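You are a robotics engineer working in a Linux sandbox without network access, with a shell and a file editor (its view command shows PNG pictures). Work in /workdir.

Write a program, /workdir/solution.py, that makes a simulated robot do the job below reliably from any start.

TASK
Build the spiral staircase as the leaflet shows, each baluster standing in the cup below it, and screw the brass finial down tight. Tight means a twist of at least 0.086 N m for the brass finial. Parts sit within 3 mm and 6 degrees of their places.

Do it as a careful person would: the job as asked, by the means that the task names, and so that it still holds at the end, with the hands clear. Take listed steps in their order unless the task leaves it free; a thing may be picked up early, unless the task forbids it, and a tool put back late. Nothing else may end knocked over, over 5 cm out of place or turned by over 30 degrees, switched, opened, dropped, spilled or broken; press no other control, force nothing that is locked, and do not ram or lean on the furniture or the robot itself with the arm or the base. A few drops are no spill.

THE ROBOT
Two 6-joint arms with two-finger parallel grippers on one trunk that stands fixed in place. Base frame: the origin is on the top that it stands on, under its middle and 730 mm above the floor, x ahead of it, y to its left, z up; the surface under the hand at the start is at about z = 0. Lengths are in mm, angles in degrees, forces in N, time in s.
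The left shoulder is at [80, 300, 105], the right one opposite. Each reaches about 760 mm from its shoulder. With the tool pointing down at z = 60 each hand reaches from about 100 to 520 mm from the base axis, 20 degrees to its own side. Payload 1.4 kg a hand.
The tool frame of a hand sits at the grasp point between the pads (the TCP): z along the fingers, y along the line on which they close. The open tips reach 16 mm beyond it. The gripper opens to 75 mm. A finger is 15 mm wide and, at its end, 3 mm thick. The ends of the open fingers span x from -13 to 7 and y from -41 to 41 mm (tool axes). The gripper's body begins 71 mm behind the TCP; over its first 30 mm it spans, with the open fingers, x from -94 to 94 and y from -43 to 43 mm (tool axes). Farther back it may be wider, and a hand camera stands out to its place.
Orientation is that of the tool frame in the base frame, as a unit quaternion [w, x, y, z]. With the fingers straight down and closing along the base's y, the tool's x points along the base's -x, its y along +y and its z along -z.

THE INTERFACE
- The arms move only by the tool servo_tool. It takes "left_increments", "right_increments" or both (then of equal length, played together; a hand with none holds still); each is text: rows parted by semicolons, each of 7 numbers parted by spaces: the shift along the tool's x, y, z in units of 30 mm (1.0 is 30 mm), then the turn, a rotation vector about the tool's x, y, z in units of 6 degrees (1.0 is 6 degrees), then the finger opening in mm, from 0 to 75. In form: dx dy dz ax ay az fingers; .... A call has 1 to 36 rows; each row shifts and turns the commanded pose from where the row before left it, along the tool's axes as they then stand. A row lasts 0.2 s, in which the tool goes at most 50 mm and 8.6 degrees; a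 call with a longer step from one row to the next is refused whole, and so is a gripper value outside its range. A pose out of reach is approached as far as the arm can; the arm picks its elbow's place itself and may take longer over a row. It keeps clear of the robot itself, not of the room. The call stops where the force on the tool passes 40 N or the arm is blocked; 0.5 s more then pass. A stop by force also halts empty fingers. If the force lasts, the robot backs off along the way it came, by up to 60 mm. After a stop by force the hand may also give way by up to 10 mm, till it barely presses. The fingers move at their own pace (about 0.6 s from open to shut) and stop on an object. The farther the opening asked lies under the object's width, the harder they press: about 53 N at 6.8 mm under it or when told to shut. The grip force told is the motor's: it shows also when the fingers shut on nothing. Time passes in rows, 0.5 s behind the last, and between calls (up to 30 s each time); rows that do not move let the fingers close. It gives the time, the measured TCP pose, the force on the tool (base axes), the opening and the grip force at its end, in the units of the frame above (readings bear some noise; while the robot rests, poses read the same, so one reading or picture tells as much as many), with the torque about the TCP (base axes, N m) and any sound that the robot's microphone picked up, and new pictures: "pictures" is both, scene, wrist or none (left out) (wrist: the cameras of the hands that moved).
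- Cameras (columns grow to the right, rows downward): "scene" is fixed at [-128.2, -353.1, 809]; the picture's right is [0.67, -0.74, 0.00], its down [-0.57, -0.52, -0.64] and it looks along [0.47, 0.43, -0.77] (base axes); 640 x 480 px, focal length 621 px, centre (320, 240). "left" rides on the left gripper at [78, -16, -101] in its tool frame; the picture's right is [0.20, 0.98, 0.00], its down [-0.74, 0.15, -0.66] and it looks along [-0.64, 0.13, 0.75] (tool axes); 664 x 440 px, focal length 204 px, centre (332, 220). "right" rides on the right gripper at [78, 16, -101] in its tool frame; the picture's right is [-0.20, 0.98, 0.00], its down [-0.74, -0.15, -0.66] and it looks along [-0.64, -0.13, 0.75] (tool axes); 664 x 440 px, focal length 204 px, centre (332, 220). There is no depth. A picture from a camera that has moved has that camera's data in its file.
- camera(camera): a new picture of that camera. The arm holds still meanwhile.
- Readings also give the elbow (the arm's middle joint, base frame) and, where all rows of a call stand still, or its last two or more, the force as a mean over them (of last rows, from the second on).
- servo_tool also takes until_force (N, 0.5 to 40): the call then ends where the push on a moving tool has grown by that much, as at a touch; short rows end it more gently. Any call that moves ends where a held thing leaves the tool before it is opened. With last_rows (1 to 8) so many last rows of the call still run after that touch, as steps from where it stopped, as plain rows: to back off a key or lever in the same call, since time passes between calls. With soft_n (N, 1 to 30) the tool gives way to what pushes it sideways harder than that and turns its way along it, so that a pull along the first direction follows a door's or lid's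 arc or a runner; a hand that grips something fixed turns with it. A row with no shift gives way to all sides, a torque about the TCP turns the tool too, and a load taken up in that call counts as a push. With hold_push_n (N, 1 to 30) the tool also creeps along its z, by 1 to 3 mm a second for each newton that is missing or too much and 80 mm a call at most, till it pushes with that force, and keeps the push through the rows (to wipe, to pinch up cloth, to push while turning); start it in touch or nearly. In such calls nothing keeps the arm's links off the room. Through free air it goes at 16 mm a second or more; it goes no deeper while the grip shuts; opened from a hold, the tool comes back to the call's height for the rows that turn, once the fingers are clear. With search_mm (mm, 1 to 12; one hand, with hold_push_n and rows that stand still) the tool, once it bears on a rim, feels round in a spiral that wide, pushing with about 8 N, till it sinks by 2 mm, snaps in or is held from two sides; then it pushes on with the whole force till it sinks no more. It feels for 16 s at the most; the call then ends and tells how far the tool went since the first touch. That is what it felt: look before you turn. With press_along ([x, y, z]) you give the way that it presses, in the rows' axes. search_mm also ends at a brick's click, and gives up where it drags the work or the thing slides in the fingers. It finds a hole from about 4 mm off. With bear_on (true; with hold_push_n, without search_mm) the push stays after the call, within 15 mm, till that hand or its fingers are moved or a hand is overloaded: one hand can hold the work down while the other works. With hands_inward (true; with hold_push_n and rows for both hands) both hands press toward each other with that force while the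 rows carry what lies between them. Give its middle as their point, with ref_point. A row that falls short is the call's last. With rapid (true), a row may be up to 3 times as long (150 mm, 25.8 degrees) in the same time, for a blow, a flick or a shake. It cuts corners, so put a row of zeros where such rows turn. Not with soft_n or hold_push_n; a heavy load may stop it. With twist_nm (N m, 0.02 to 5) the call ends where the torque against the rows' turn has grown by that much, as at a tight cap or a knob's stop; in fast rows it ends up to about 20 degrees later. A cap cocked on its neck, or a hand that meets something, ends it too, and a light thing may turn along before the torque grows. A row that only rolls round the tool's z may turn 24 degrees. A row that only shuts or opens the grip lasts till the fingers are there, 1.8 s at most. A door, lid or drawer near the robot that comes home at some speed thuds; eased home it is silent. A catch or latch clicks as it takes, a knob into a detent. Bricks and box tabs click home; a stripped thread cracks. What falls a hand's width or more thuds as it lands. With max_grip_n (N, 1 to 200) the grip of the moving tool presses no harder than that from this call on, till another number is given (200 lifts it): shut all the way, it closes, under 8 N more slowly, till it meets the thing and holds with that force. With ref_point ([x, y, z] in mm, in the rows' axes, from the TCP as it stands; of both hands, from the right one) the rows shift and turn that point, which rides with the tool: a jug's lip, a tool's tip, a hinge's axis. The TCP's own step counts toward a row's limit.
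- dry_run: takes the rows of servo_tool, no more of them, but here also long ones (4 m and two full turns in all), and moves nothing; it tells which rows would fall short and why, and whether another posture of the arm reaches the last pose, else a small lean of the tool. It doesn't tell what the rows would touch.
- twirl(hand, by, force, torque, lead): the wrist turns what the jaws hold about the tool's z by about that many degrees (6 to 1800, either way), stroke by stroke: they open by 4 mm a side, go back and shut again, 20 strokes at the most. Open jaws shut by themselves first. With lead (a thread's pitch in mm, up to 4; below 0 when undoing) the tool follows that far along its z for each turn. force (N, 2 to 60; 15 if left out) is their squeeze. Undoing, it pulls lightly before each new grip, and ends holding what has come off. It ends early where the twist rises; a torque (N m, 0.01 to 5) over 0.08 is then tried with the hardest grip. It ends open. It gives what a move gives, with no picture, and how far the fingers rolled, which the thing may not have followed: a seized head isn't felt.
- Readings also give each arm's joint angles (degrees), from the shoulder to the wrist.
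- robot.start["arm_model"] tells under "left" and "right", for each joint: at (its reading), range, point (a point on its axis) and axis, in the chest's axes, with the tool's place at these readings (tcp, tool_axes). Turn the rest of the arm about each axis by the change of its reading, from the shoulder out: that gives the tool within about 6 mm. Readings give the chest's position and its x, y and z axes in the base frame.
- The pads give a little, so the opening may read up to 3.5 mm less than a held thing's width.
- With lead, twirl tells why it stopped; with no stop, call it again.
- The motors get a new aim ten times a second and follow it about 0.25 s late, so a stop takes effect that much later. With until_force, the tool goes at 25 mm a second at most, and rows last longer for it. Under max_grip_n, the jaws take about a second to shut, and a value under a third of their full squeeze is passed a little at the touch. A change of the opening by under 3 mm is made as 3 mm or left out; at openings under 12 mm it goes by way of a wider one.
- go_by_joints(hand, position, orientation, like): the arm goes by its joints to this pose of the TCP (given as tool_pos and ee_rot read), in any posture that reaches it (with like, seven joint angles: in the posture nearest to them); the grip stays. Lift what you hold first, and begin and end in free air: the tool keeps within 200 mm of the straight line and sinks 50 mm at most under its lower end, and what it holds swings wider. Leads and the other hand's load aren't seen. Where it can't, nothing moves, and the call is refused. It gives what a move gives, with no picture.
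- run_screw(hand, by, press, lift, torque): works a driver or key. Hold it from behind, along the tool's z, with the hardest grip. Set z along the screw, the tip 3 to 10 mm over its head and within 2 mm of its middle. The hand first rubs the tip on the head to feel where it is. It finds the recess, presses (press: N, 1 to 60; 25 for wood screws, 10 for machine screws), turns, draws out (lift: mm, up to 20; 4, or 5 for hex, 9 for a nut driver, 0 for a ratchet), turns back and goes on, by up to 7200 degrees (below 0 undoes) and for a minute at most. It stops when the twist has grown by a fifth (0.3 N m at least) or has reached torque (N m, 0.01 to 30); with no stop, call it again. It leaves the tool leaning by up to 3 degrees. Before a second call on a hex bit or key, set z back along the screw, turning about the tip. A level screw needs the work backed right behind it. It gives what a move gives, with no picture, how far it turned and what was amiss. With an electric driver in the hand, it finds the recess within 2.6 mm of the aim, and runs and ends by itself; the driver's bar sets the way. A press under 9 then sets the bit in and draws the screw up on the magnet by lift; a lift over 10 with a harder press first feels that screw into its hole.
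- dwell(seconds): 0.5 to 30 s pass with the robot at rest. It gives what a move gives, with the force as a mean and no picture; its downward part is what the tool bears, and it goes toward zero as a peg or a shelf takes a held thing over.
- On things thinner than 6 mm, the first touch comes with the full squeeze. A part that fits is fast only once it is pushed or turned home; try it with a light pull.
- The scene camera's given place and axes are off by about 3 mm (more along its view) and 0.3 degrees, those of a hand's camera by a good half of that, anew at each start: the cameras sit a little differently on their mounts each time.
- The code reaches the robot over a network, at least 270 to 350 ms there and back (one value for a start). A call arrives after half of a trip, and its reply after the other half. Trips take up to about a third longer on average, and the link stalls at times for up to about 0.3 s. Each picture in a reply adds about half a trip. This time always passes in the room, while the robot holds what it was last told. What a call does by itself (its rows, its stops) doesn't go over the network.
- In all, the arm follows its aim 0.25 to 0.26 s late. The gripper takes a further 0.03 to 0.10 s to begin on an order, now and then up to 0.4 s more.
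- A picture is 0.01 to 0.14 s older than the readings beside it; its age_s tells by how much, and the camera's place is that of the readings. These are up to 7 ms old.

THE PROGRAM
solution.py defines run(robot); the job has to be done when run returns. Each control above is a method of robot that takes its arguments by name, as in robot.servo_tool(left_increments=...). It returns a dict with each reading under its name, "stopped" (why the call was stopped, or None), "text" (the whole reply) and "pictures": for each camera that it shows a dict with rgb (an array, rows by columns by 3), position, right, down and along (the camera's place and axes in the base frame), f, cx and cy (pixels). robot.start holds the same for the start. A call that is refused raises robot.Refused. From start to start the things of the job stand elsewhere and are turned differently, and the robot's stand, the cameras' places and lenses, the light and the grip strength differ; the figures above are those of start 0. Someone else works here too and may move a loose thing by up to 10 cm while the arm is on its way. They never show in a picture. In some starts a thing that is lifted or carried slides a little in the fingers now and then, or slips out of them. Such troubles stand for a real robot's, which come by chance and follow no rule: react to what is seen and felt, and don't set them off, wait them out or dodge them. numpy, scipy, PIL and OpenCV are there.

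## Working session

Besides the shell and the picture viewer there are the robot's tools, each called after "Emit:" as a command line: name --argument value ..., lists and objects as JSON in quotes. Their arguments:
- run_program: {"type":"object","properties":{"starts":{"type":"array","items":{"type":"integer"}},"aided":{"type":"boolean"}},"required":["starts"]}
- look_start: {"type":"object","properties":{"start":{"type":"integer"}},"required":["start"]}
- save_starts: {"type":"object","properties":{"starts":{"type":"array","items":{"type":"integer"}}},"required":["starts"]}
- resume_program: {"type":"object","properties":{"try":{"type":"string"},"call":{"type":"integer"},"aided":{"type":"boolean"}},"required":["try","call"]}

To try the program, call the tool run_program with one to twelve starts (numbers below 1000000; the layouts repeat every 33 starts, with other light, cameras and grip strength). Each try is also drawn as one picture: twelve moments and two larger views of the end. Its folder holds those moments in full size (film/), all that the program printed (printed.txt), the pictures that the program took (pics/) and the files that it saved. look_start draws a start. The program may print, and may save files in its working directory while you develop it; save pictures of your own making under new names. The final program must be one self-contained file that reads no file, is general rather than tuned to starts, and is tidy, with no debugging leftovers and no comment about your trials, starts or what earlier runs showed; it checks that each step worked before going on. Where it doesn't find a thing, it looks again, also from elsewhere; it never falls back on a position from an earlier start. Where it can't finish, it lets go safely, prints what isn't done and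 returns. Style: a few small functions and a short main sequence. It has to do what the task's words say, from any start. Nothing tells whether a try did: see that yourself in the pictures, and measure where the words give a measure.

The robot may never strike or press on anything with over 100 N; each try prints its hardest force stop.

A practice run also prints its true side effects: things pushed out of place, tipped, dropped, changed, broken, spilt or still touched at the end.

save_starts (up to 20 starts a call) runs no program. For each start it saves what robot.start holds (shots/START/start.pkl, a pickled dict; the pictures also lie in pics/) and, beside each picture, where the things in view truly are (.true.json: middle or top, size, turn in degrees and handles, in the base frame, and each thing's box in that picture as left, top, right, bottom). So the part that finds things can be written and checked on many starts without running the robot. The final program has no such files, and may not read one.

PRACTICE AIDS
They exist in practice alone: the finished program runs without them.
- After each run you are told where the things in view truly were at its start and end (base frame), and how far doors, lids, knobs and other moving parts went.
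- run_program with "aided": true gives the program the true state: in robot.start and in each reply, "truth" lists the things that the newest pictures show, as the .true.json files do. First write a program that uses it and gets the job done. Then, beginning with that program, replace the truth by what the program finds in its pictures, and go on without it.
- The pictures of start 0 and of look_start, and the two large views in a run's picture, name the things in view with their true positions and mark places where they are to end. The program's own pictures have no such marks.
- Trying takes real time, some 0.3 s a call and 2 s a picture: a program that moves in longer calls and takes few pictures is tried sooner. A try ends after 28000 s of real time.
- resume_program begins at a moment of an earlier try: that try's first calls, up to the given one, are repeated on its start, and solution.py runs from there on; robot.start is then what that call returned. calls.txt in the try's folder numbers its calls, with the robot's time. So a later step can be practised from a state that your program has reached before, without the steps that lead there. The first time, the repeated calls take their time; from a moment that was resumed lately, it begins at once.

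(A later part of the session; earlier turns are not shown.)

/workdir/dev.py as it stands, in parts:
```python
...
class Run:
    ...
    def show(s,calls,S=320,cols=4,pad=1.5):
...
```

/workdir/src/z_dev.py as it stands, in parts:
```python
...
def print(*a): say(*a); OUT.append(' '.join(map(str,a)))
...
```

Emit:
run_program --starts '[0,3,7,14,25,26]' --aided true

```text
start 0: the program ran to its end; ended at 1826 s after 674 calls; force stops 0; side effects: none; picture: runs/028_start0/film.png
truly, at the start (base frame, mm): tiled stair base middle [373.0, 125.0, 109.0], turned -83.0 degrees; stair tread middle [270.0, -32.0, 42.0], turned -90.0 degrees; stair tread middle [245.0, -138.0, 38.0], turned -1.0 degrees; stair tread middle [362.0, -32.0, 42.0], turned -90.0 degrees; stair tread middle [110.0, -76.0, 35.0], turned 100.0 degrees; stair tread middle [454.0, -32.0, 42.0], turned -90.0 degrees; stair tread middle [606.0, -128.0, 35.0], turned 47.0 degrees; stair tread middle [419.0, 306.0, 36.0], turned -98.0 degrees; stair landing middle [109.0, 94.0, 33.0], turned 107.0 degrees; pole sleeve middle [242.0, 120.0, 33.0], turned -90.0 degrees; newel post middle [242.0, 70.0, 39.0], turned -90.0 degrees; brass finial middle [240.0, 227.0, 12.0], turned -90.0 degrees; glazed side panel middle [433.0, -294.0, 45.0], turned -90.0 degrees; glazed side panel middle [471.0, -294.0, 45.0], turned -90.0 degrees; glazed roof panel middle [352.0, -282.0, 9.0], turned -90.0 degrees; glazed roof panel middle [260.0, -282.0, 9.0], turned -90.0 degrees
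truly, at the end (base frame, mm): tiled stair base middle [372.0, 120.0, 109.0], turned -81.0 degrees; stair tread middle [348.0, 102.0, 50.0], turned -156.0 degrees; stair tread middle [399.0, 104.0, 118.0], turned -42.0 degrees; stair tread middle [360.0, 92.0, 67.0], turned -126.0 degrees; stair tread middle [110.0, -76.0, 35.0], turned 100.0 degrees; stair tread middle [390.0, 95.0, 101.0], turned -65.0 degrees; stair tread middle [606.0, -128.0, 35.0], turned 47.0 degrees; stair tread middle [376.0, 89.0, 84.0], turned -95.0 degrees; stair landing middle [109.0, 94.0, 33.0], turned 107.0 degrees; pole sleeve middle [242.0, 120.0, 33.0], turned -90.0 degrees; newel post middle [312.0, 130.0, 48.0], turned -126.0 degrees; brass finial middle [240.0, 227.0, 12.0], turned -90.0 degrees; glazed roof panel middle [260.0, -282.0, 9.0], turned -90.0 degrees; cactus house footing middle [320.0, -490.0, 56.0], turned -90.0 degrees; glazed roof panel middle [352.0, -282.0, 9.0], turned -90.0 degrees; glazed side panel middle [433.0, -294.0, 45.0], turned -90.0 degrees
built 5 real 2439 troubles 2 ['Not done: part 6, a tread, and those after it are not in place.']

start 3: the program ran to its end; ended at 1432 s after 520 calls; force stops 0; side effects: none; picture: runs/028_start3/film.png
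truly, at the start (base frame, mm): tiled stair base middle [386.0, 533.0, 109.0], turned -70.0 degrees; stair tread middle [270.0, 368.0, 42.0], turned -90.0 degrees; stair tread middle [73.0, 457.0, 35.0], turned 2.0 degrees; stair tread middle [134.0, 578.0, 35.0], turned 131.0 degrees; stair tread middle [275.0, 257.0, 42.0], turned -84.0 degrees; stair tread middle [454.0, 376.0, 40.0], turned 22.0 degrees; stair tread middle [454.0, 271.0, 42.0], turned -90.0 degrees; stair tread middle [182.0, 796.0, 35.0], turned 30.0 degrees; stair landing middle [415.0, 705.0, 34.0], turned -172.0 degrees; pole sleeve middle [242.0, 520.0, 33.0], turned -90.0 degrees; newel post middle [242.0, 470.0, 39.0], turned -90.0 degrees; brass finial middle [151.0, 454.0, 9.0], turned -165.0 degrees; potting bench middle [312.0, -275.0, 22.0], turned -90.0 degrees; door gable middle [435.0, -254.0, 74.0], turned 0.0 degrees; blue cactus planter middle [243.0, -231.0, 17.0], turned -87.0 degrees; cactus house footing middle [320.0, -90.0, 56.0], turned -90.0 degrees
truly, at the end (base frame, mm): tiled stair base middle [386.0, 532.0, 109.0], turned -70.0 degrees; stair tread middle [409.0, 512.0, 101.0], turned -54.0 degrees; stair tread middle [73.0, 457.0, 35.0], turned 2.0 degrees; stair tread middle [365.0, 510.0, 51.0], turned -145.0 degrees; stair tread middle [396.0, 503.0, 84.0], turned -84.0 degrees; stair tread middle [407.0, 517.0, 109.0], turned -25.0 degrees; stair tread middle [380.0, 502.0, 67.0], turned -114.0 degrees; stair tread middle [182.0, 796.0, 35.0], turned 30.0 degrees; stair landing middle [415.0, 705.0, 34.0], turned -172.0 degrees; pole sleeve middle [242.0, 520.0, 33.0], turned -90.0 degrees; newel post middle [325.0, 530.0, 48.0], turned -160.0 degrees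; brass finial middle [151.0, 454.0, 9.0], turned -165.0 degrees; potting bench middle [312.0, -275.0, 22.0], turned -90.0 degrees; blue cactus planter middle [243.0, -231.0, 17.0], turned -87.0 degrees; door gable middle [435.0, -254.0, 74.0], turned 0.0 degrees; glazed roof panel middle [260.0, 118.0, 9.0], turned -90.0 degrees
built 5 real 1300 troubles 5 ['Trouble: the tread on the pole is out of reach.']

start 7: the program ran to its end; ended at 1641 s after 608 calls; force stops 0; side effects: none; picture: runs/028_start7/film.png
truly, at the start (base frame, mm): tiled stair base middle [396.0, 115.0, 109.0], turned -91.0 degrees; stair tread middle [225.0, 12.0, 36.0], turned -1.0 degrees; stair tread middle [136.0, 125.0, 35.0], turned 115.0 degrees; stair tread middle [362.0, -32.0, 42.0], turned -90.0 degrees; stair tread middle [240.0, -137.0, 38.0], turned 95.0 degrees; stair tread middle [454.0, -32.0, 42.0], turned -90.0 degrees; stair tread middle [463.0, -123.0, 40.0], turned 41.0 degrees; stair tread middle [224.0, 306.0, 40.0], turned -74.0 degrees; stair landing middle [438.0, 273.0, 33.0], turned 155.0 degrees; pole sleeve middle [242.0, 120.0, 33.0], turned -90.0 degrees; newel post middle [242.0, 70.0, 39.0], turned -90.0 degrees; brass finial middle [322.0, 278.0, 14.0], turned 153.0 degrees; glazed side panel middle [433.0, -294.0, 45.0], turned -90.0 degrees; glazed side panel middle [471.0, -294.0, 45.0], turned -90.0 degrees; glazed roof panel middle [352.0, -282.0, 9.0], turned -90.0 degrees; glazed roof panel middle [260.0, -282.0, 9.0], turned -90.0 degrees
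truly, at the end (base frame, mm): tiled stair base middle [396.0, 114.0, 109.0], turned -91.0 degrees; stair tread middle [423.0, 98.0, 118.0], turned -44.0 degrees; stair tread middle [395.0, 83.0, 84.0], turned -104.0 degrees; stair tread middle [380.0, 88.0, 67.0], turned -134.0 degrees; stair tread middle [411.0, 87.0, 101.0], turned -74.0 degrees; stair tread middle [370.0, 100.0, 51.0], turned -165.0 degrees; stair tread middle [463.0, -123.0, 40.0], turned 41.0 degrees; stair tread middle [224.0, 306.0, 40.0], turned -74.0 degrees; stair landing middle [438.0, 273.0, 33.0], turned 155.0 degrees; pole sleeve middle [242.0, 120.0, 33.0], turned -90.0 degrees; newel post middle [338.0, 134.0, 48.0], turned -135.0 degrees; brass finial middle [322.0, 278.0, 14.0], turned 153.0 degrees; glazed roof panel middle [260.0, -282.0, 9.0], turned -90.0 degrees; staircase leaflet middle [627.0, 191.0, 133.0], turned -89.0 degrees; glazed roof panel middle [352.0, -282.0, 9.0], turned -90.0 degrees; glazed side panel middle [433.0, -294.0, 45.0], turned -90.0 degrees
built 5 real 1752 troubles 5 ['Trouble: the tread on the pole is out of reach.']

start 14: the program ran to its end; ended at 2157 s after 783 calls; force stops 0; side effects: none; picture: runs/028_start14/film.png
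truly, at the start (base frame, mm): tiled stair base middle [389.0, 121.0, 109.0], turned -90.0 degrees; stair tread middle [270.0, -32.0, 42.0], turned -90.0 degrees; stair tread middle [270.0, -129.0, 42.0], turned -90.0 degrees; stair tread middle [99.0, -85.0, 35.0], turned 3.0 degrees; stair tread middle [362.0, -129.0, 42.0], turned -90.0 degrees; stair tread middle [379.0, -36.0, 40.0], turned 157.0 degrees; stair tread middle [469.0, -140.0, 41.0], turned 29.0 degrees; stair tread middle [169.0, 199.0, 35.0], turned -30.0 degrees; stair landing middle [280.0, 277.0, 38.0], turned 111.0 degrees; pole sleeve middle [242.0, 120.0, 33.0], turned -90.0 degrees; newel post middle [242.0, 70.0, 39.0], turned -90.0 degrees; brass finial middle [188.0, -19.0, 9.0], turned -161.0 degrees; glazed side panel middle [433.0, -294.0, 45.0], turned -90.0 degrees; glazed side panel middle [471.0, -294.0, 45.0], turned -90.0 degrees; glazed roof panel middle [352.0, -282.0, 9.0], turned -90.0 degrees; glazed roof panel middle [260.0, -282.0, 9.0], turned -90.0 degrees
truly, at the end (base frame, mm): tiled stair base middle [376.0, 135.0, 109.0], turned -100.0 degrees; stair tread middle [385.0, 106.0, 101.0], turned -85.0 degrees; stair tread middle [355.0, 112.0, 67.0], turned -145.0 degrees; stair tread middle [443.0, 170.0, 12.0], turned -31.0 degrees; stair tread middle [369.0, 105.0, 84.0], turned -115.0 degrees; stair tread middle [379.0, -36.0, 40.0], turned 157.0 degrees; stair tread middle [469.0, -140.0, 41.0], turned 29.0 degrees; stair tread middle [347.0, 125.0, 50.0], turned -175.0 degrees; stair landing middle [280.0, 277.0, 38.0], turned 111.0 degrees; pole sleeve middle [242.0, 120.0, 33.0], turned -90.0 degrees; newel post middle [322.0, 164.0, 48.0], turned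 -143.0 degrees; brass finial middle [188.0, -19.0, 9.0], turned -161.0 degrees; glazed roof panel middle [260.0, -282.0, 9.0], turned -90.0 degrees; cactus house footing middle [320.0, -490.0, 56.0], turned -90.0 degrees; glazed roof panel middle [352.0, -282.0, 9.0], turned -90.0 degrees; glazed side panel middle [433.0, -294.0, 45.0], turned -90.0 degrees
built 5 real 2367 troubles 5 ['Trouble: neither hand can get at a tread.']

start 25: the program ran to its end; ended at 843 s after 293 calls; force stops 0; side effects: none; picture: runs/028_start25/film.png
truly, at the start (base frame, mm): tiled stair base middle [357.0, 325.0, 109.0], turned 180.0 degrees; stair tread middle [155.0, 149.0, 35.0], turned -163.0 degrees; stair tread middle [270.0, 71.0, 42.0], turned -90.0 degrees; stair tread middle [362.0, 168.0, 42.0], turned -90.0 degrees; stair tread middle [149.0, 386.0, 35.0], turned -162.0 degrees; stair tread middle [454.0, 168.0, 42.0], turned -90.0 degrees; stair tread middle [530.0, 18.0, 35.0], turned 101.0 degrees; stair tread middle [294.0, 582.0, 35.0], turned 164.0 degrees; stair landing middle [456.0, 517.0, 33.0], turned -121.0 degrees; newel post middle [242.0, 270.0, 39.0], turned -90.0 degrees; brass finial middle [340.0, 76.0, 14.0], turned -4.0 degrees; crested ridge middle [445.0, -290.0, 21.0], turned -90.0 degrees; cactus house footing middle [320.0, -290.0, 56.0], turned -90.0 degrees; door gable middle [435.0, -454.0, 74.0], turned 0.0 degrees; glazed side panel middle [433.0, -94.0, 45.0], turned -90.0 degrees; potting bench middle [312.0, -475.0, 22.0], turned -90.0 degrees
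truly, at the end (base frame, mm): tiled stair base middle [420.0, 333.0, 109.0], turned 179.0 degrees; stair tread middle [155.0, 149.0, 35.0], turned -163.0 degrees; stair tread middle [270.0, 71.0, 42.0], turned -90.0 degrees; stair tread middle [362.0, 168.0, 42.0], turned -90.0 degrees; stair tread middle [149.0, 386.0, 35.0], turned -162.0 degrees; stair tread middle [454.0, 168.0, 42.0], turned -90.0 degrees; stair tread middle [530.0, 18.0, 35.0], turned 101.0 degrees; stair tread middle [294.0, 582.0, 35.0], turned 164.0 degrees; stair landing middle [456.0, 517.0, 33.0], turned -121.0 degrees; pole sleeve middle [242.0, 320.0, 33.0], turned -90.0 degrees; newel post middle [455.0, 381.0, 25.0], turned -110.0 degrees; brass finial middle [340.0, 76.0, 14.0], turned -4.0 degrees; blue cactus planter middle [243.0, -431.0, 17.0], turned -87.0 degrees; cactus house footing middle [320.0, -290.0, 56.0], turned -90.0 degrees; potting bench middle [312.0, -475.0, 22.0], turned -90.0 degrees; door gable middle [435.0, -454.0, 74.0], turned 0.0 degrees
built 0 real 577 troubles 5 ['Trouble: neither hand can get at a newel post.']

start 26: the program ran to its end; ended at 2183 s after 829 calls; force stops 0; side effects: none; picture: runs/028_start26/film.png
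truly, at the start (base frame, mm): tiled stair base middle [304.0, 113.0, 109.0], turned -167.0 degrees; stair tread middle [220.0, -32.0, 42.0], turned -90.0 degrees; stair tread middle [153.0, -132.0, 36.0], turned 105.0 degrees; stair tread middle [102.0, 5.0, 35.0], turned 130.0 degrees; stair tread middle [303.0, -116.0, 42.0], turned -99.0 degrees; stair tread middle [404.0, -32.0, 42.0], turned -90.0 degrees; stair tread middle [424.0, -140.0, 41.0], turned 13.0 degrees; stair tread middle [399.0, 297.0, 35.0], turned -104.0 degrees; stair landing middle [66.0, 143.0, 33.0], turned 88.0 degrees; pole sleeve middle [192.0, 120.0, 33.0], turned -90.0 degrees; newel post middle [192.0, 70.0, 39.0], turned -90.0 degrees; brass finial middle [221.0, 364.0, 9.0], turned 67.0 degrees; glazed side panel middle [383.0, -294.0, 45.0], turned -90.0 degrees; glazed side panel middle [421.0, -294.0, 45.0], turned -90.0 degrees; glazed roof panel middle [302.0, -282.0, 9.0], turned -90.0 degrees; staircase leaflet middle [570.0, 193.0, 133.0], turned -91.0 degrees
truly, at the end (base frame, mm): tiled stair base middle [304.0, 113.0, 109.0], turned -167.0 degrees; stair tread middle [281.0, 92.0, 101.0], turned -150.0 degrees; stair tread middle [311.0, 82.0, 135.0], turned -90.0 degrees; stair tread middle [102.0, 5.0, 35.0], turned 130.0 degrees; stair tread middle [295.0, 83.0, 118.0], turned -120.0 degrees; stair tread middle [274.0, 106.0, 84.0], turned 180.0 degrees; stair tread middle [284.0, 135.0, 50.0], turned 119.0 degrees; stair tread middle [275.0, 122.0, 67.0], turned 150.0 degrees; stair landing middle [66.0, 143.0, 33.0], turned 88.0 degrees; pole sleeve middle [192.0, 120.0, 33.0], turned -90.0 degrees; newel post middle [310.0, 173.0, 48.0], turned -96.0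 degrees; brass finial middle [221.0, 364.0, 9.0], turned 67.0 degrees; glazed roof panel middle [210.0, -282.0, 9.0], turned -90.0 degrees; cactus house footing middle [270.0, -490.0, 56.0], turned -90.0 degrees; glazed side panel middle [383.0, -294.0, 45.0], turned -90.0 degrees; glazed roof panel middle [302.0, -282.0, 9.0], turned -90.0 degrees
built 6 real 3398 troubles 0 ['Not done: part 7, a tread, and those after it are not in place.']
```

```bash
cd /workdir; cat > tmp/lg.sh <<'E'
#!/bin/sh
# lg.sh RUN 'from-regex' [lines]
grep -v refit runs/$1/log.txt | sed -n "/$2/,\$p" | sed 's/ T\[[^]]*109\].*$//; s/  */ /g; s/\[ /[/g; s/cpu.*//' | cut -c1-${4:-170} | head -${3:-40}
E
chmod +x tmp/lg.sh; tmp/lg.sh 028_start3 'STEP 6' 34; echo; tmp/lg.sh 028_start0 'STEP 6' 200 | grep -E 'take|accept|Trouble|lags|restage' | head -22
```

```text
 339 890 STEP 6 tread 
 339 890 take left tread@[440. 359. 6.] ~78/50 45
 353 930 took hand[-3.9 -1.9 5.8][-2.8 1.4 -3.1] w1.4 Lt0.52
 353 930 STEP 6 tread 
 353 930 thread 5.0
 357 944 sight [-0.5 1.9 146.7] a7.2 hand[-3. 0.3 4.9][-0.6 1.5 -0.9] w1.4 lag[-1. -0. -0.9] Lt0.39 Lr0.73 base [391.2 538. ]
 361 955 sight [-0.6 -1.9 142.5] a2.7 hand[-3.2 0.1 4.9][-0.6 1.2 -3.2] w1.4 lag[-0.9 -1.3 1.8] Lt0.34 Lr0.79 base [391.2 538. ]
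 364 963 sight [0.1 0.2 141.8] a6.8 hand[-3. 0.4 5.1][-0.2 1.4 -1.6] w1.4 lag[-0.6 -0.1 0.8] Lt0.38 Lr0.77 base [391.2 538. ]
 366 971 sight [0.5 -1.9 123.8] a5.2 hand[-3.2 -0.1 5. ][-0.3 1.6 -1.3] w1.4 lag[0.8 -1.4 -1.4] Lt0.37 Lr0.76 base [391.2 538. ]
 366 971 lower [391.2 538. 82. ] ..
 376 991 lags -2 -2 -1 -1 -2 -1 -0 0 0 way [[125.0, 5.0], [7.0, 0.0]]
 376 991 set_home 0.0
 377 991 sight [0.4 -2.7 8.6] a0.7 hand[-3.1 -0.9 4.4][-0.8 1.2 0.4] w1.4 lag[1. -0.9 0.3] Lt0.46 Lt0.44 base [392.6 538.9]
 379 998 sight [3. 4.6 8.8] a-3.2 hand[-3.8 1.3 6.3][-1.3 2.3 -2.2] w1.4 lag[3.8 1.1 9.1] Lt0.51 Lt0.51 base [393.3 539.9]
 381 1003 sight [2.2 -1.8 7.7] a2.2 hand[-3.4 1. 4.4][-1.8 1.3 -1.2] w1.4 lag[1.3 -1.2 3.6] Lt0.42 Lt0.47 base [394.2 540.7]
 383 1008 sight [2.2 2. 9.2] a-3.8 hand[-3.2 1.1 5.9][-0.9 1.8 -1.4] w1.4 lag[0.7 0.5 1.3] Lt0.61 Lt0.45 base [392. 540.]
 385 1012 sight [0.2 -1.9 7.8] a3.7 hand[-3.3 -1. 3.8][-0.9 1. 0.4] w1.4 lag[0.7 -0.1 2.3] Lt0.47 Lt0.41 base [392.7 539.8]
 388 1023 sight [1.7 0.6 8.8] a-1.7 hand[-3.8 -2. 5.9][1.1 2. -0.2] w1.4 lag[3.5 1.7 10.8] Lt0.65 Lt0.46 base [394.7 541.6]
 390 1028 sight [3.1 2.9 14.5] a-3.3 hand[-3.3 -2.6 9.6][0.7 1.4 0.7] w1.4 lag[0.4 0.2 4.5] Lt0.54 Lt0.42 base [391.5 539.7]
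 392 1033 sight [1.3 1.5 15.1] a4.3 hand[-2.8 -1.8 13.3][1.5 0.7 3.5] w1.4 lag[1.4 0.4 5. ] Lt0.47 Lt0.46 base [392.5 540.2]
 394 1037 sight [3.4 6. 16.2] a-2.0 hand[-3. -1.4 14.7][1.4 1.5 3.8] w1.4 lag[3.6 2. 8.8] Lt0.56 Lt0.38 base [392. 538.9]
 397 1048 sight [3.1 7.8 7.6] a-4.7 hand[-5.7 -1.4 7.8][0.3 3.6 0.2] w1.4 lag[7. 3.6 20.4] Lt0.63 Lt0.44 base [393.8 538.9]
 399 1054 sight [2.4 6.8 12.1] a3.5 hand[-3. 2. 12.][-0.4 1.3 2.5] w1.4 lag[-0.1 0.9 2.4] Lt0.62 Lt0.37 base [392.4 536.6]
 401 1059 sight [4.6 5.3 13.4] a-4.0 hand[-2.3 0.8 12. ][0.4 -0.1 3. ] w1.4 lag[2.7 3.6 8.3] Lt0.35 Lt0.53 base [389.3 536.1]
 403 1064 sight [4.2 8. 12.7] a1.6 hand[-1.8 6.3 10.6][0.4 1.1 5.7] w1.4 lag[3.9 1.9 6.6] Lt0.67 Lt0.49 base [390.1 537.2]
 406 1074 sight [-4.8 10.3 10.1] a-0.7 hand[-7.3 3.6 10.7][0.1 0.2 6.5] w1.4 lag[7.3 5.8 17.6] Lt0.40 Lt0.48 base [394. 533.1]
 410 1086 Trouble: the tread is not where it should be.
 410 1086 steady left
 411 1088 steady right
 412 1090 STEP 6 tread 
 412 1090 search tread [441.1 513.9 137.8]
 432 1146 found; missing ['tread']
 432 1146 found; missing ['tread']
 451 1211 found; missing []

 409 1107 take left tread@[219. -155. 3.] -102/35 45
 442 1198 lags -2 1 0 -1 -1 -0 -1 0 0 way [[125.0, 105.0], [7.0, 105.0]]
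 448 1211 accept False [-1.3 -0.3 2.4] [-1.9 1.5 105. ] tread [379.8 157.5 118.9] y68 T[379 155 118] y67 t2 Lt0.74 Lt0.97
 448 1211 take left tread@[374. 127. 83.] b-65/58 7.0
 476 1278 lags -4 -5 -2 -1 -1 -1 -1 -1 0 2 3 2 3 3 way [[7.0, 104.0], [7.0, 0.0]]
 494 1325 accept False [-1.1 2.5 2.4] [0.5 1.9 -0.7] tread [401.5 112.6 119.3] y-36 T[402 112 118] y-37 t2 Lt0.86 Lt0.93
 494 1325 take left tread@[373. 126. 84.] b-65/58 7.0
 509 1371 lags -3 way [[5.0, 0.0], [7.0, 0.0]]
 544 1464 accept False [-3.3 3.2 3.1] [0. 2.4 -0.5] tread [401.7 113.1 118.8] y-36 T[402 112 118] y-37 t2 Lt0.82 Lt0.87
 544 1464 take left tread@[373. 126. 84.] b-65/58 7.0
 558 1502 lags -6 way [[9.0, 0.0], [7.0, 0.0]]
 587 1583 accept False [-3.3 1.8 3.2] [0.5 2.6 0.3] tread [401.2 112.6 118.7] y-36 T[402 111 118] y-37 t2 Lt0.85 Lt0.88
 587 1583 take left tread@[372. 126. 84.] b-65/58 7.0
 601 1621 lags 3 way [[8.0, 2.0], [7.0, 0.0]]
 631 1703 accept False [-2.8 2. 2.8] [0.5 2.1 -0.1] tread [401.6 111.9 119. ] y-37 T[402 110 118] y-37 t2 Lt0.83 Lt0.84
 631 1703 take left tread@[373. 125. 84.] b-65/58 7.0
 647 1748 lags -6 way [[8.0, -0.0], [7.0, 0.0]]
 668 1808 accept False [-1.3 2. 2.2] [0.8 1.7 -7.3] tread [398.4 105.4 120. ] y-41 T[399 104 118] y-42 t2 Lt0.83 Lt0.94
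 668 1808 Trouble: the tread on the pole is out of reach.
 670 1813 Trouble: the tread on the pole is out of reach.
```

```bash
cd /workdir; tmp/lg.sh 028_start0 '^ *448 ' 18 175; export OMP_NUM_THREADS=1 OPENBLAS_NUM_THREADS=1; python - <<'E' 2>&1 | cut -c1-200
from dev import *
R=Run('028_start0'); 
ns=[n[0] for n in R.V if 476<n[0]<=494]; R.show([ns[0],ns[3],ns[-2],ns[-1]],S=420,cols=4); a=Image.open('tmp/a.png').copy()
R=Run('028_start3'); ns=[n[0] for n in R.V if 339<n[0]<=379]; print(ns);R.show([ns[1],ns[2],353,357],S=420,cols=4); b=Image.open('tmp/a.png')
Image.fromarray(np.vstack([a,b])).resize((1344,672)).save('tmp/a.png')
E
grep refit runs/028_start3/log.txt | awk '$1>339 && $1<354' | cut -c1-160
```

```text
 448 1211 accept False [-1.3 -0.3 2.4] [-1.9 1.5 105. ] tread [379.8 157.5 118.9] y68 T[379 155 118] y67 t2 Lt0.74 Lt0.97
 448 1211 STEP 6 tread 
 448 1211 take left tread@[374. 127. 83.] b-65/58 7.0
 461 1246 took hand[0.3 -1.3 1.1][0. -0.2 0.1] w2.7 Lt0.72
 461 1246 STEP 6 tread 
 461 1246 lower [375.1 126. 82. ] ..
 476 1278 lags -4 -5 -2 -1 -1 -1 -1 -1 0 2 3 2 3 3 way [[7.0, 104.0], [7.0, 0.0]]
 476 1278 set_home 0.0
 477 1278 sight [0.2 3.9 6.7] a-0.6 hand[0.3 -4.2 1.4][-0.8 -0.2 2.7] w2.7 lag[0.3 1.7 -1.2] Lt0.76 Lt0.83 base [370.3 122.6]
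 479 1285 sight [-1. 1.3 1.8] a2.3 hand[0.3 -2.5 0.3][-1.4 -1.7 1.6] w2.7 lag[1.6 1.8 5.1] Lt0.67 Lt0.72 base [372.8 123.7]
 481 1290 sight [-0.2 3.3 7. ] a-1.7 hand[0.2 -3.4 1.4][-1.1 -0.2 2. ] w2.7 lag[-0.1 2.6 -0.2] Lt0.74 Lt0.87 base [370.2 122.8]
 483 1295 sight [0.1 4.2 3.8] a-1.4 hand[0.2 -1.2 1.1][-1.4 -0.8 0. ] w2.7 lag[0.9 0.6 -3.2] Lt0.83 Lt0.92 base [370.4 122.1]
 485 1299 sight [0.2 3.3 4. ] a-0.8 hand[-0.1 2.4 1. ][-1.5 -1.1 -2.4] w2.7 lag[0.2 0.5 -3.5] Lt0.87 Lt0.87 base [370.1 123.4]
 487 1306 sight [-1.1 1.2 1.3] a1.5 hand[0. 6. 0.9][-1.4 -1.2 -5.3] w2.7 lag[-0.8 -1.6 4.7] Lt0.80 Lt1.00 base [371.3 123.2]
 489 1312 sight [-1.7 2.7 4.3] a0.8 hand[0. 8.4 0.9][-1.4 -1.2 -7.4] w2.7 lag[-0.2 0.5 -3.1] Lt0.80 Lt0.92 base [371.8 122.9]
 491 1319 sight [0.4 0. 0.9] a1.4 hand[1.7 9.9 0.8][-0.5 -0.8 -10.4] w2.7 lag[-1.6 -0.1 5.8] Lt0.83 Lt0.97 base [372.1 123.5]
 494 1325 accept False [-1.1 2.5 2.4] [0.5 1.9 -0.7] tread [401.5 112.6 119.3] y-36 T[402 112 118] y-37 t2 Lt0.86 Lt0.93
 494 1325 STEP 6 tread 
[343, 345, 348, 353, 357, 361, 364, 366, 377, 379]
 343   901    refit True tread [462.  383.5  40.6] y22 T[454 376  40] y22 t17 lag[-0.2 -0.5 -3.3] Lt0.80
 345   906    refit True tread [462.  383.5  40.6] y22 T[454 376  40] y22 t17 lag[-0.8 -0.7  0.9] Lt0.83
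 348   914    refit True tread [462.4 383.3  40.9] y22 T[454 376  40] y22 t17 lag[0.9 0.4 0.9] Lt0.83
```

View /workdir/tmp/a.png

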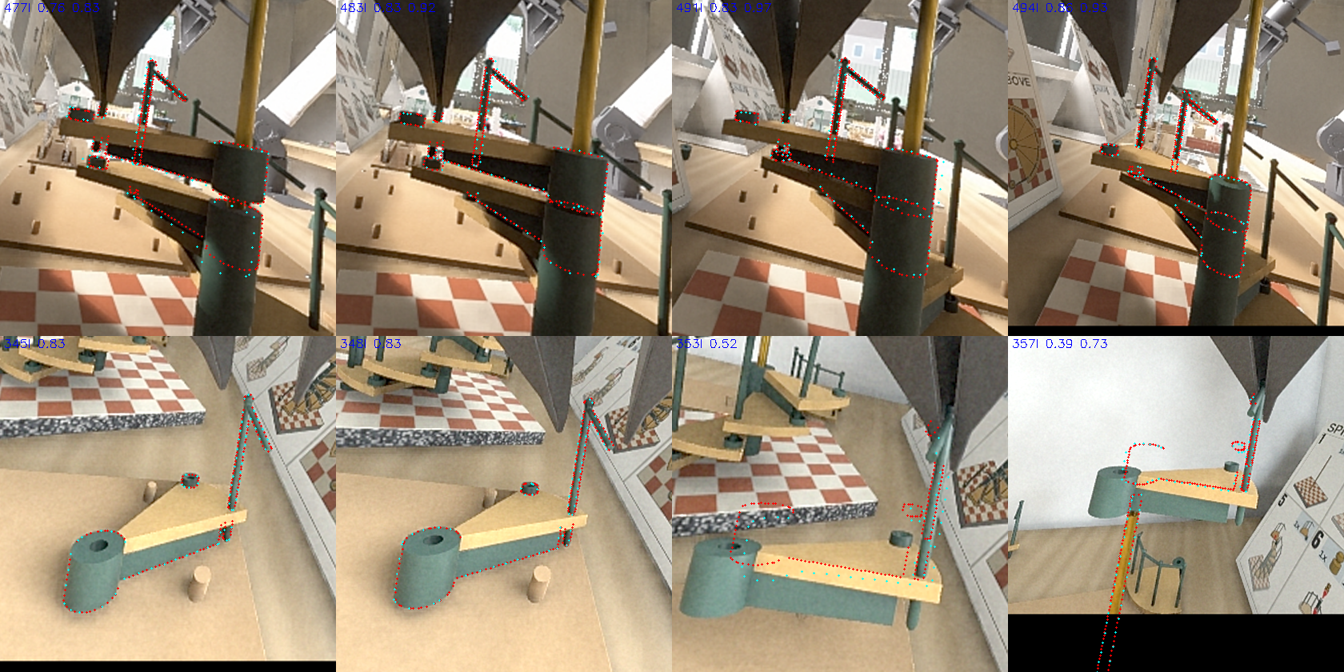

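```bash
cd /workdir
tmp/lg.sh 028_start25 'STEP 1' 20 165; for s in 0 3 7 14 26; do echo == $s; awk '/ take /{g=$(NF-1)} /took/{match($0,/w[0-9.]+/); printf "%s:%s ",g,substr($0,RSTART,RLENGTH)} /accept/{printf "[%s %s] ",$4,$NF=="" ? "" : ""} /Trouble/{printf "TROUBLE(%s) ",$1} /restage/{printf "S "}' runs/028_start$s/log.txt | cut -c1-900; echo; done
```

```text
 166 477 STEP 1 newel post 
 166 477 take left newel@[234. 265. 4.] ~0/20 45
 179 509 took hand[-4.2 0.8 -3.8][-0.2 3.9 0.4] w6.6 Ln0.85
 179 509 STEP 1 newel post 
 179 509 thread 160.0
 182 521 touch_down 160.0
 183 521 sight [0.5 0.2 21.5] a160.2 hand[-4.2 0.9 -3.7][0.2 4.8 0.6] w6.6 lag[0.3 -0.4 -0.4] Ln0.95 Lb0.90 base [414.4 332.8]
 186 532 sight [-3.9 18.5 -4.7] a159.9 hand[-4.2 0.9 -3.7][0.3 5.4 0.8] w6.6 lag[1. -1.5 2.2] Ln0.97 Lb0.92 base [414.6 333. ]
 189 541 sight [-1.9 -0.8 22.7] a160.2 hand[-8.7 0.1 1.1][0.2 4.7 0.9] w6.6 lag[1.4 -0.1 0.8] Ln0.97 Lb0.86 base [414.1 332.3]
 193 552 sight [1.6 0.6 11.1] a160.2 hand[-9.5 0.1 0.5][0.5 4.1 1.1] w6.6 lag[-0. -0.4 -3.2] Ln0.88 Lb0.93 base [414.7 332.6]
 196 560 sight [-1.6 0.3 17.4] a160.1 hand[-7.4 0.6 2.3][0.9 5.5 1.3] w6.6 lag[-0.9 -0. 0.4] Ln0.95 Lb0.86 base [414.2 332.6]
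 201 578 sight [-1.7 1.5 8.9] a160.2 hand[-6.8 0.7 2.8][1.2 5.8 1.4] w6.6 lag[0.4 -1.5 8.7] Ln1.00 Lb0.85 base [414. 332.4]
 204 586 sight [-0.9 0.9 19.1] a160.3 hand[-6.9 0.6 2.7][1. 5.8 1.6] w6.6 lag[0.8 -0.8 0.9] Ln0.95 Lb0.90 base [414.8 332.6]
 206 590 sight [-1.5 0.8 15.5] a160.2 hand[-6.9 0.7 2.8][1.1 6. 1.8] w6.6 lag[-1.1 -0.2 0.2] Ln0.92 Lb0.85 base [414.2 332.8]
 208 598 sight [-2.6 0.8 8.6] a160.4 hand[-7. 0.7 2.7][1.2 6.3 1.9] w6.6 lag[-0.3 0.2 9.2] Ln1.00 Lb0.85 base [413.9 333.4]
 210 603 sight [-1.2 1. 18.4] a160.3 hand[-7.2 0.6 2.5][0.9 6.5 2.1] w6.6 lag[-0.4 -0.1 0.8] Ln0.95 Lb0.90 base [414.4 333.2]
 214 614 sight [1. -0.7 16.5] a160.1 hand[-7.2 0.6 2.4][1. 6.8 2.2] w6.6 lag[1. -0.3 1.7] Ln0.97 Lb0.87 base [414.6 332.8]
 216 622 sight [2.1 0.2 2.3] a160.0 hand[-7. 0.9 2.7][1.4 6.9 2.3] w6.6 lag[-0.7 -0.5 2.8] Ln1.00 Lb0.87 base [414.7 333.1]
 219 628 accept False [2.2 1. 2. ] [1.7 6.6 159.9] newel [429.5 386.8 50. ] y-20 T[455 381 25] y-110 t103 Ln0.44 Lb0.86
 219 628 STEP 1 newel post 
== 0
0/40:w6.5 [True ] 78/35:w2.9 [True ] 78/50:w3.1 [True ] 78/50:w2.9 [True ] 78/50:w3.1 [False ] 78/50:w2.7 [False ] 78/40:w2.7 [True ] -102/35:w3.1 [False ] b-65/58:w2.7 [False ] b-65/58:w2.9 [False ] b-65/58:w2.9 [False ] b-65/58:w2.7 [False ] b-65/58:w2.7 [False ] TROUBLE(668) TROUBLE(670) 

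== 3
~0/40:w6.4 [True ] -102/35:w3.1 [True ] 78/40:w2.8 [True ] 78/35:w2.8 [True ] ~78/50:w1.4 [False ] 78/20:w2.8 [True ] ~78/50:w1.4 TROUBLE(410) S TROUBLE(456) TROUBLE(514) TROUBLE(516) TROUBLE(518) 

== 7
0/40:w4.1 [False ] ~0/40:w5.7 [True ] 78/35:w2.8 [True ] 78/50:w2.9 [False ] 78/50:w2.9 [False ] 78/20:w3.0 [True ] 78/35:w2.9 [True ] ~78/50:w2.8 TROUBLE(422) TROUBLE(424) 78/50:w2.9 [False ] 78/20:w2.9 [True ] S 3.]:w2.8 78/60:w3.0 TROUBLE(601) TROUBLE(604) TROUBLE(606) 

== 14
0/40:w6.6 [False ] 0/40:w6.6 [False ] 0/40:w6.6 [True ] 78/35:w2.9 [True ] 78/50:w3.1 [False ] 78/40:w2.8 [True ] 78/50:w3.0 [True ] 78/40:w2.8 TROUBLE(410) h-195/-20:w16.0 [True ] S 2.]:w2.8 78/60:w2.9 [False ] 78/50:w2.8 [False ] 78/60:w3.0 [False ] 78/60:w3.1 TROUBLE(660) TROUBLE(740) S TROUBLE(779) S TROUBLE(781) 

== 26
~0/40:w4.3 [True ] -102/35:w2.9 [True ] 78/60:w3.2 [False ] 78/5:w2.9 [True ] 78/40:w2.9 [True ] 78/40:w2.9 [False ] 78/35:w2.9 [False ] 78/35:w2.9 [True ] 78/35:w2.9 [False ] 78/35:w2.9 [False ] 78/20:w2.9 [True ] 78/35:w2.9 [False ] 78/50:w2.9 [False ] 78/40:w2.9 [False ] 78/40:w2.9 [False ] 78/40:w2.9 [False ] 78/40:w2.9 [False ] 78/50:w2.9 [False ] 
```

```bash
cd /workdir; for s in 0 3 7 14 26; do grep -h 'accept' runs/028_start$s/log.txt | sed 's/  */ /g; s/\[ /[/g; s/accept//' | awk -v s=$s '{print s,$0}' | sed 's/tread \[[^]]*\]//; s/T\[[^]]*\]/T/' | cut -c1-110 | awk '{k=$4} !(NR>9)'; done; grep -h Trouble runs/028_start14/log.txt runs/028_start7/log.txt runs/028_start0/log.txt| cut -c1-100
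```

```text
0  127 356  True [0.2 0.2 0.4] [0.8 -0.3 70.1] newel [313.6 139. 48.9] y-13 T y-128 t0 Ln0.78 Lb1.00
0  172 474  True [-0.2 0.6 -0.4] [-0.3 0.2 -0.8]  y-159 T y-159 t1 Lt0.92 Lb0.90
0  218 593  True [-0.6 0.2 -0.1] [-0.6 1.5 1.4]  y-127 T y-127 t2 Lt0.82 Lt0.82
0  264 714  True [-0.7 -0.4 2.2] [-1. 1.8 -0. ]  y-96 T y-97 t2 Lt0.86 Lt0.66
0  332 894  False [-0. -0.3 3.6] [-1.5 -1.4 1.2]  y-63 T y-64 t2 Lt0.85 Lt0.72
0  370 998  False [-0.1 0.3 2.2] [-0.7 0.6 -1.8]  y-67 T y-67 t2 Lt0.74 Lt0.60
0  409 1107  True [-0.2 0.4 1.8] [1.1 1.3 -0.6]  y-66 T y-67 t2 Lt0.75 Lt0.61
0  448 1211  False [-1.3 -0.3 2.4] [-1.9 1.5 105. ]  y68 T y67 t2 Lt0.74 Lt0.97
0  494 1325  False [-1.1 2.5 2.4] [0.5 1.9 -0.7]  y-36 T y-37 t2 Lt0.86 Lt0.93
3  119 324  True [0.2 0.9 -0.9] [0.3 -0.9 70.1] newel [330.7 537.2 47.4] y1 T y-160 t1 Ln0.81 Lb1.00
3  169 454  True [-0.3 -0.7 -0. ] [-1.6 0.4 0.3]  y-144 T y-144 t2 Lt0.90 Lb0.00
3  219 583  True [-0.6 1.1 -0.2] [1.2 1.4 -0.3]  y-115 T y-114 t2 Lt0.87 Lt0.75
3  266 702  True [-0.9 1. 1.4] [-0.4 2. -1. ]  y-84 T y-84 t2 Lt0.80 Lt0.60
3  314 827  False [-0.4 0.4 3.4] [0.8 1.9 -1.8]  y-53 T y-54 t2 Lt0.86 Lt0.79
3  339 890  True [-0.7 0.1 -0.1] [-0.4 1.6 0. ]  y-54 T y-55 t2 Lt0.89 Lt0.67
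7  156 428  False [-0.4 -4.7 -2.9] [1.2 -0.3 70.1] newel [333.5 133.3 45.4] y-21 T y-121 t1 Ln0.86 Lb0.87
7  188 513  True [0.4 0.9 -0.1] [-0.1 -0.4 70.7] newel [339.3 132.7 48.2] y-20 T y-135 t0 Ln0.83 Lb0.93
7  230 618  True [-0.2 0.5 -0.3] [-0.5 0.4 -0.4]  y-166 T y-166 t1 Lt0.90 Lb1.00
7  281 747  False [-0.8 1.2 0.2] [0.1 1.9 2. ]  y-133 T y-134 t2 Lt0.82 Lt0.88
7  323 856  False [-0.7 0.8 -0.4] [-0.2 1.8 2. ]  y-134 T y-134 t2 Lt0.85 Lt0.90
7  343 906  True [-0.7 0.4 -0.6] [-1. 1.6 0.4]  y-135 T y-135 t2 Lt0.87 Lt0.76
7  408 1077  True [-0.6 0.8 2. ] [0.3 1.9 -1.3]  y-105 T y-105 t2 Lt0.94 Lt0.76
7  496 1320  False [-0.5 -0.3 3.5] [-0.7 2. -2.1]  y-75 T y-74 t2 Lt0.89 Lt0.73
7  535 1427  True [-0.9 -0.6 1.2] [-0.2 1.8 1.2]  y-74 T y-74 t2 Lt0.85 Lt0.75
14  124 344  False [0. -2. -1.1] [1.6 -0.1 85.1] newel [332.3 140.3 46.9] y-4 T y-124 t3 Ln0.86 Lb1.00
14  171 470  False [0. -3.1 0.5] [0.4 -0.5 85.2] newel [331.9 140.4 48.3] y-4 T y-133 t0 Ln0.80 Lb1.00
14  189 514  True [0.2 -2.3 0.1] [0.3 1.4 89.7] newel [333. 139.5 48.4] y0 T y-133 t1 Ln0.85 Lb1.00
14  236 641  True [-0.3 0. -0.1] [-0.8 0.8 1.1]  y-164 T y-164 t2 Lt0.91 Lb1.00
14  283 762  False [-0.3 0.2 -1.2] [0.5 1.1 2.3]  y-133 T y-133 t2 Lt0.86 Lt0.80
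14  304 816  True [-0.4 0.1 0. ] [-1.1 1.2 -0.4]  y-135 T y-135 t2 Lt0.84 Lt0.86
14  368 988  True [-0.4 0.7 1.4] [0.8 1.5 -0.1]  y-103 T y-104 t2 Lt0.88 Lt0.73
14  459 1235  True [-0.9 0.2 0.2] [-0.3 2. 0.5]  y-74 T y-74 t2 Lt0.79 Lt0.79
14  555 1516  False [-0.3 0.4 2.9] [0.4 1.8 -2.2]  y-45 T y-45 t2 Lt0.85 Lt0.70
26  128 346  True [0.2 1.3 -1. ] [1.2 -0.4 70.4] newel [317.3 174.6 47. ] y-97 T y-96 t1 Ln0.86 Lb0.94
26  175 472  True [-0.3 -0.5 0. ] [-1.7 0.4 -0. ]  y118 T y118 t2 Lt0.87 Lb0.00
26  219 583  False [0.3 -0.4 0.5] [-1.3 2.5 68. ]  y-144 T y-144 t3 Lt0.88 Lt0.91
26  247 652  True [-0.5 0.4 -0.2] [-1.2 1.5 0.3]  y148 T y149 t2 Lt0.90 Lt0.70
26  291 765  True [-1.1 1.2 0.5] [0.2 2.2 -0.1]  y178 T y179 t2 Lt0.69 Lt0.72
26  351 923  False [-0.2 2.4 2.6] [0.6 2.1 -1.5]  y-151 T y-151 t2 Lt0.96 Lt0.68
26  371 972  False [-0.4 1.9 2.6] [1.5 1.8 -1.2]  y-150 T y-150 t2 Lt0.92 Lt0.62
26  391 1021  True [-0.5 1.8 2.5] [1.4 2. -1.4]  y-151 T y-151 t2 Lt0.89 Lt0.58
26  451 1181  False [-0.2 1.6 3.6] [-1.4 -0.9 1. ]  y-117 T y-117 t2 Lt0.90 Lt0.84
 410  1106 Trouble: the tread sticks on the pole.
 660  1808 Trouble: the base is not where it should be.
 740  2020 Trouble: the tread is not where it should be.
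 779  2140 Trouble: neither hand can get at a tread.
 781  2152 Trouble: neither hand can get at a tread.
 422  1119 Trouble: the left arm finds no free way.
 424  1124 Trouble: the left arm finds no free way.
 601  1628 Trouble: the tread sticks on the pole.
 604  1632 Trouble: the tread on the pole is out of reach.
 606  1636 Trouble: the tread on the pole is out of reach.
 668  1808 Trouble: the tread on the pole is out of reach.
 670  1813 Trouble: the tread on the pole is out of reach.
```

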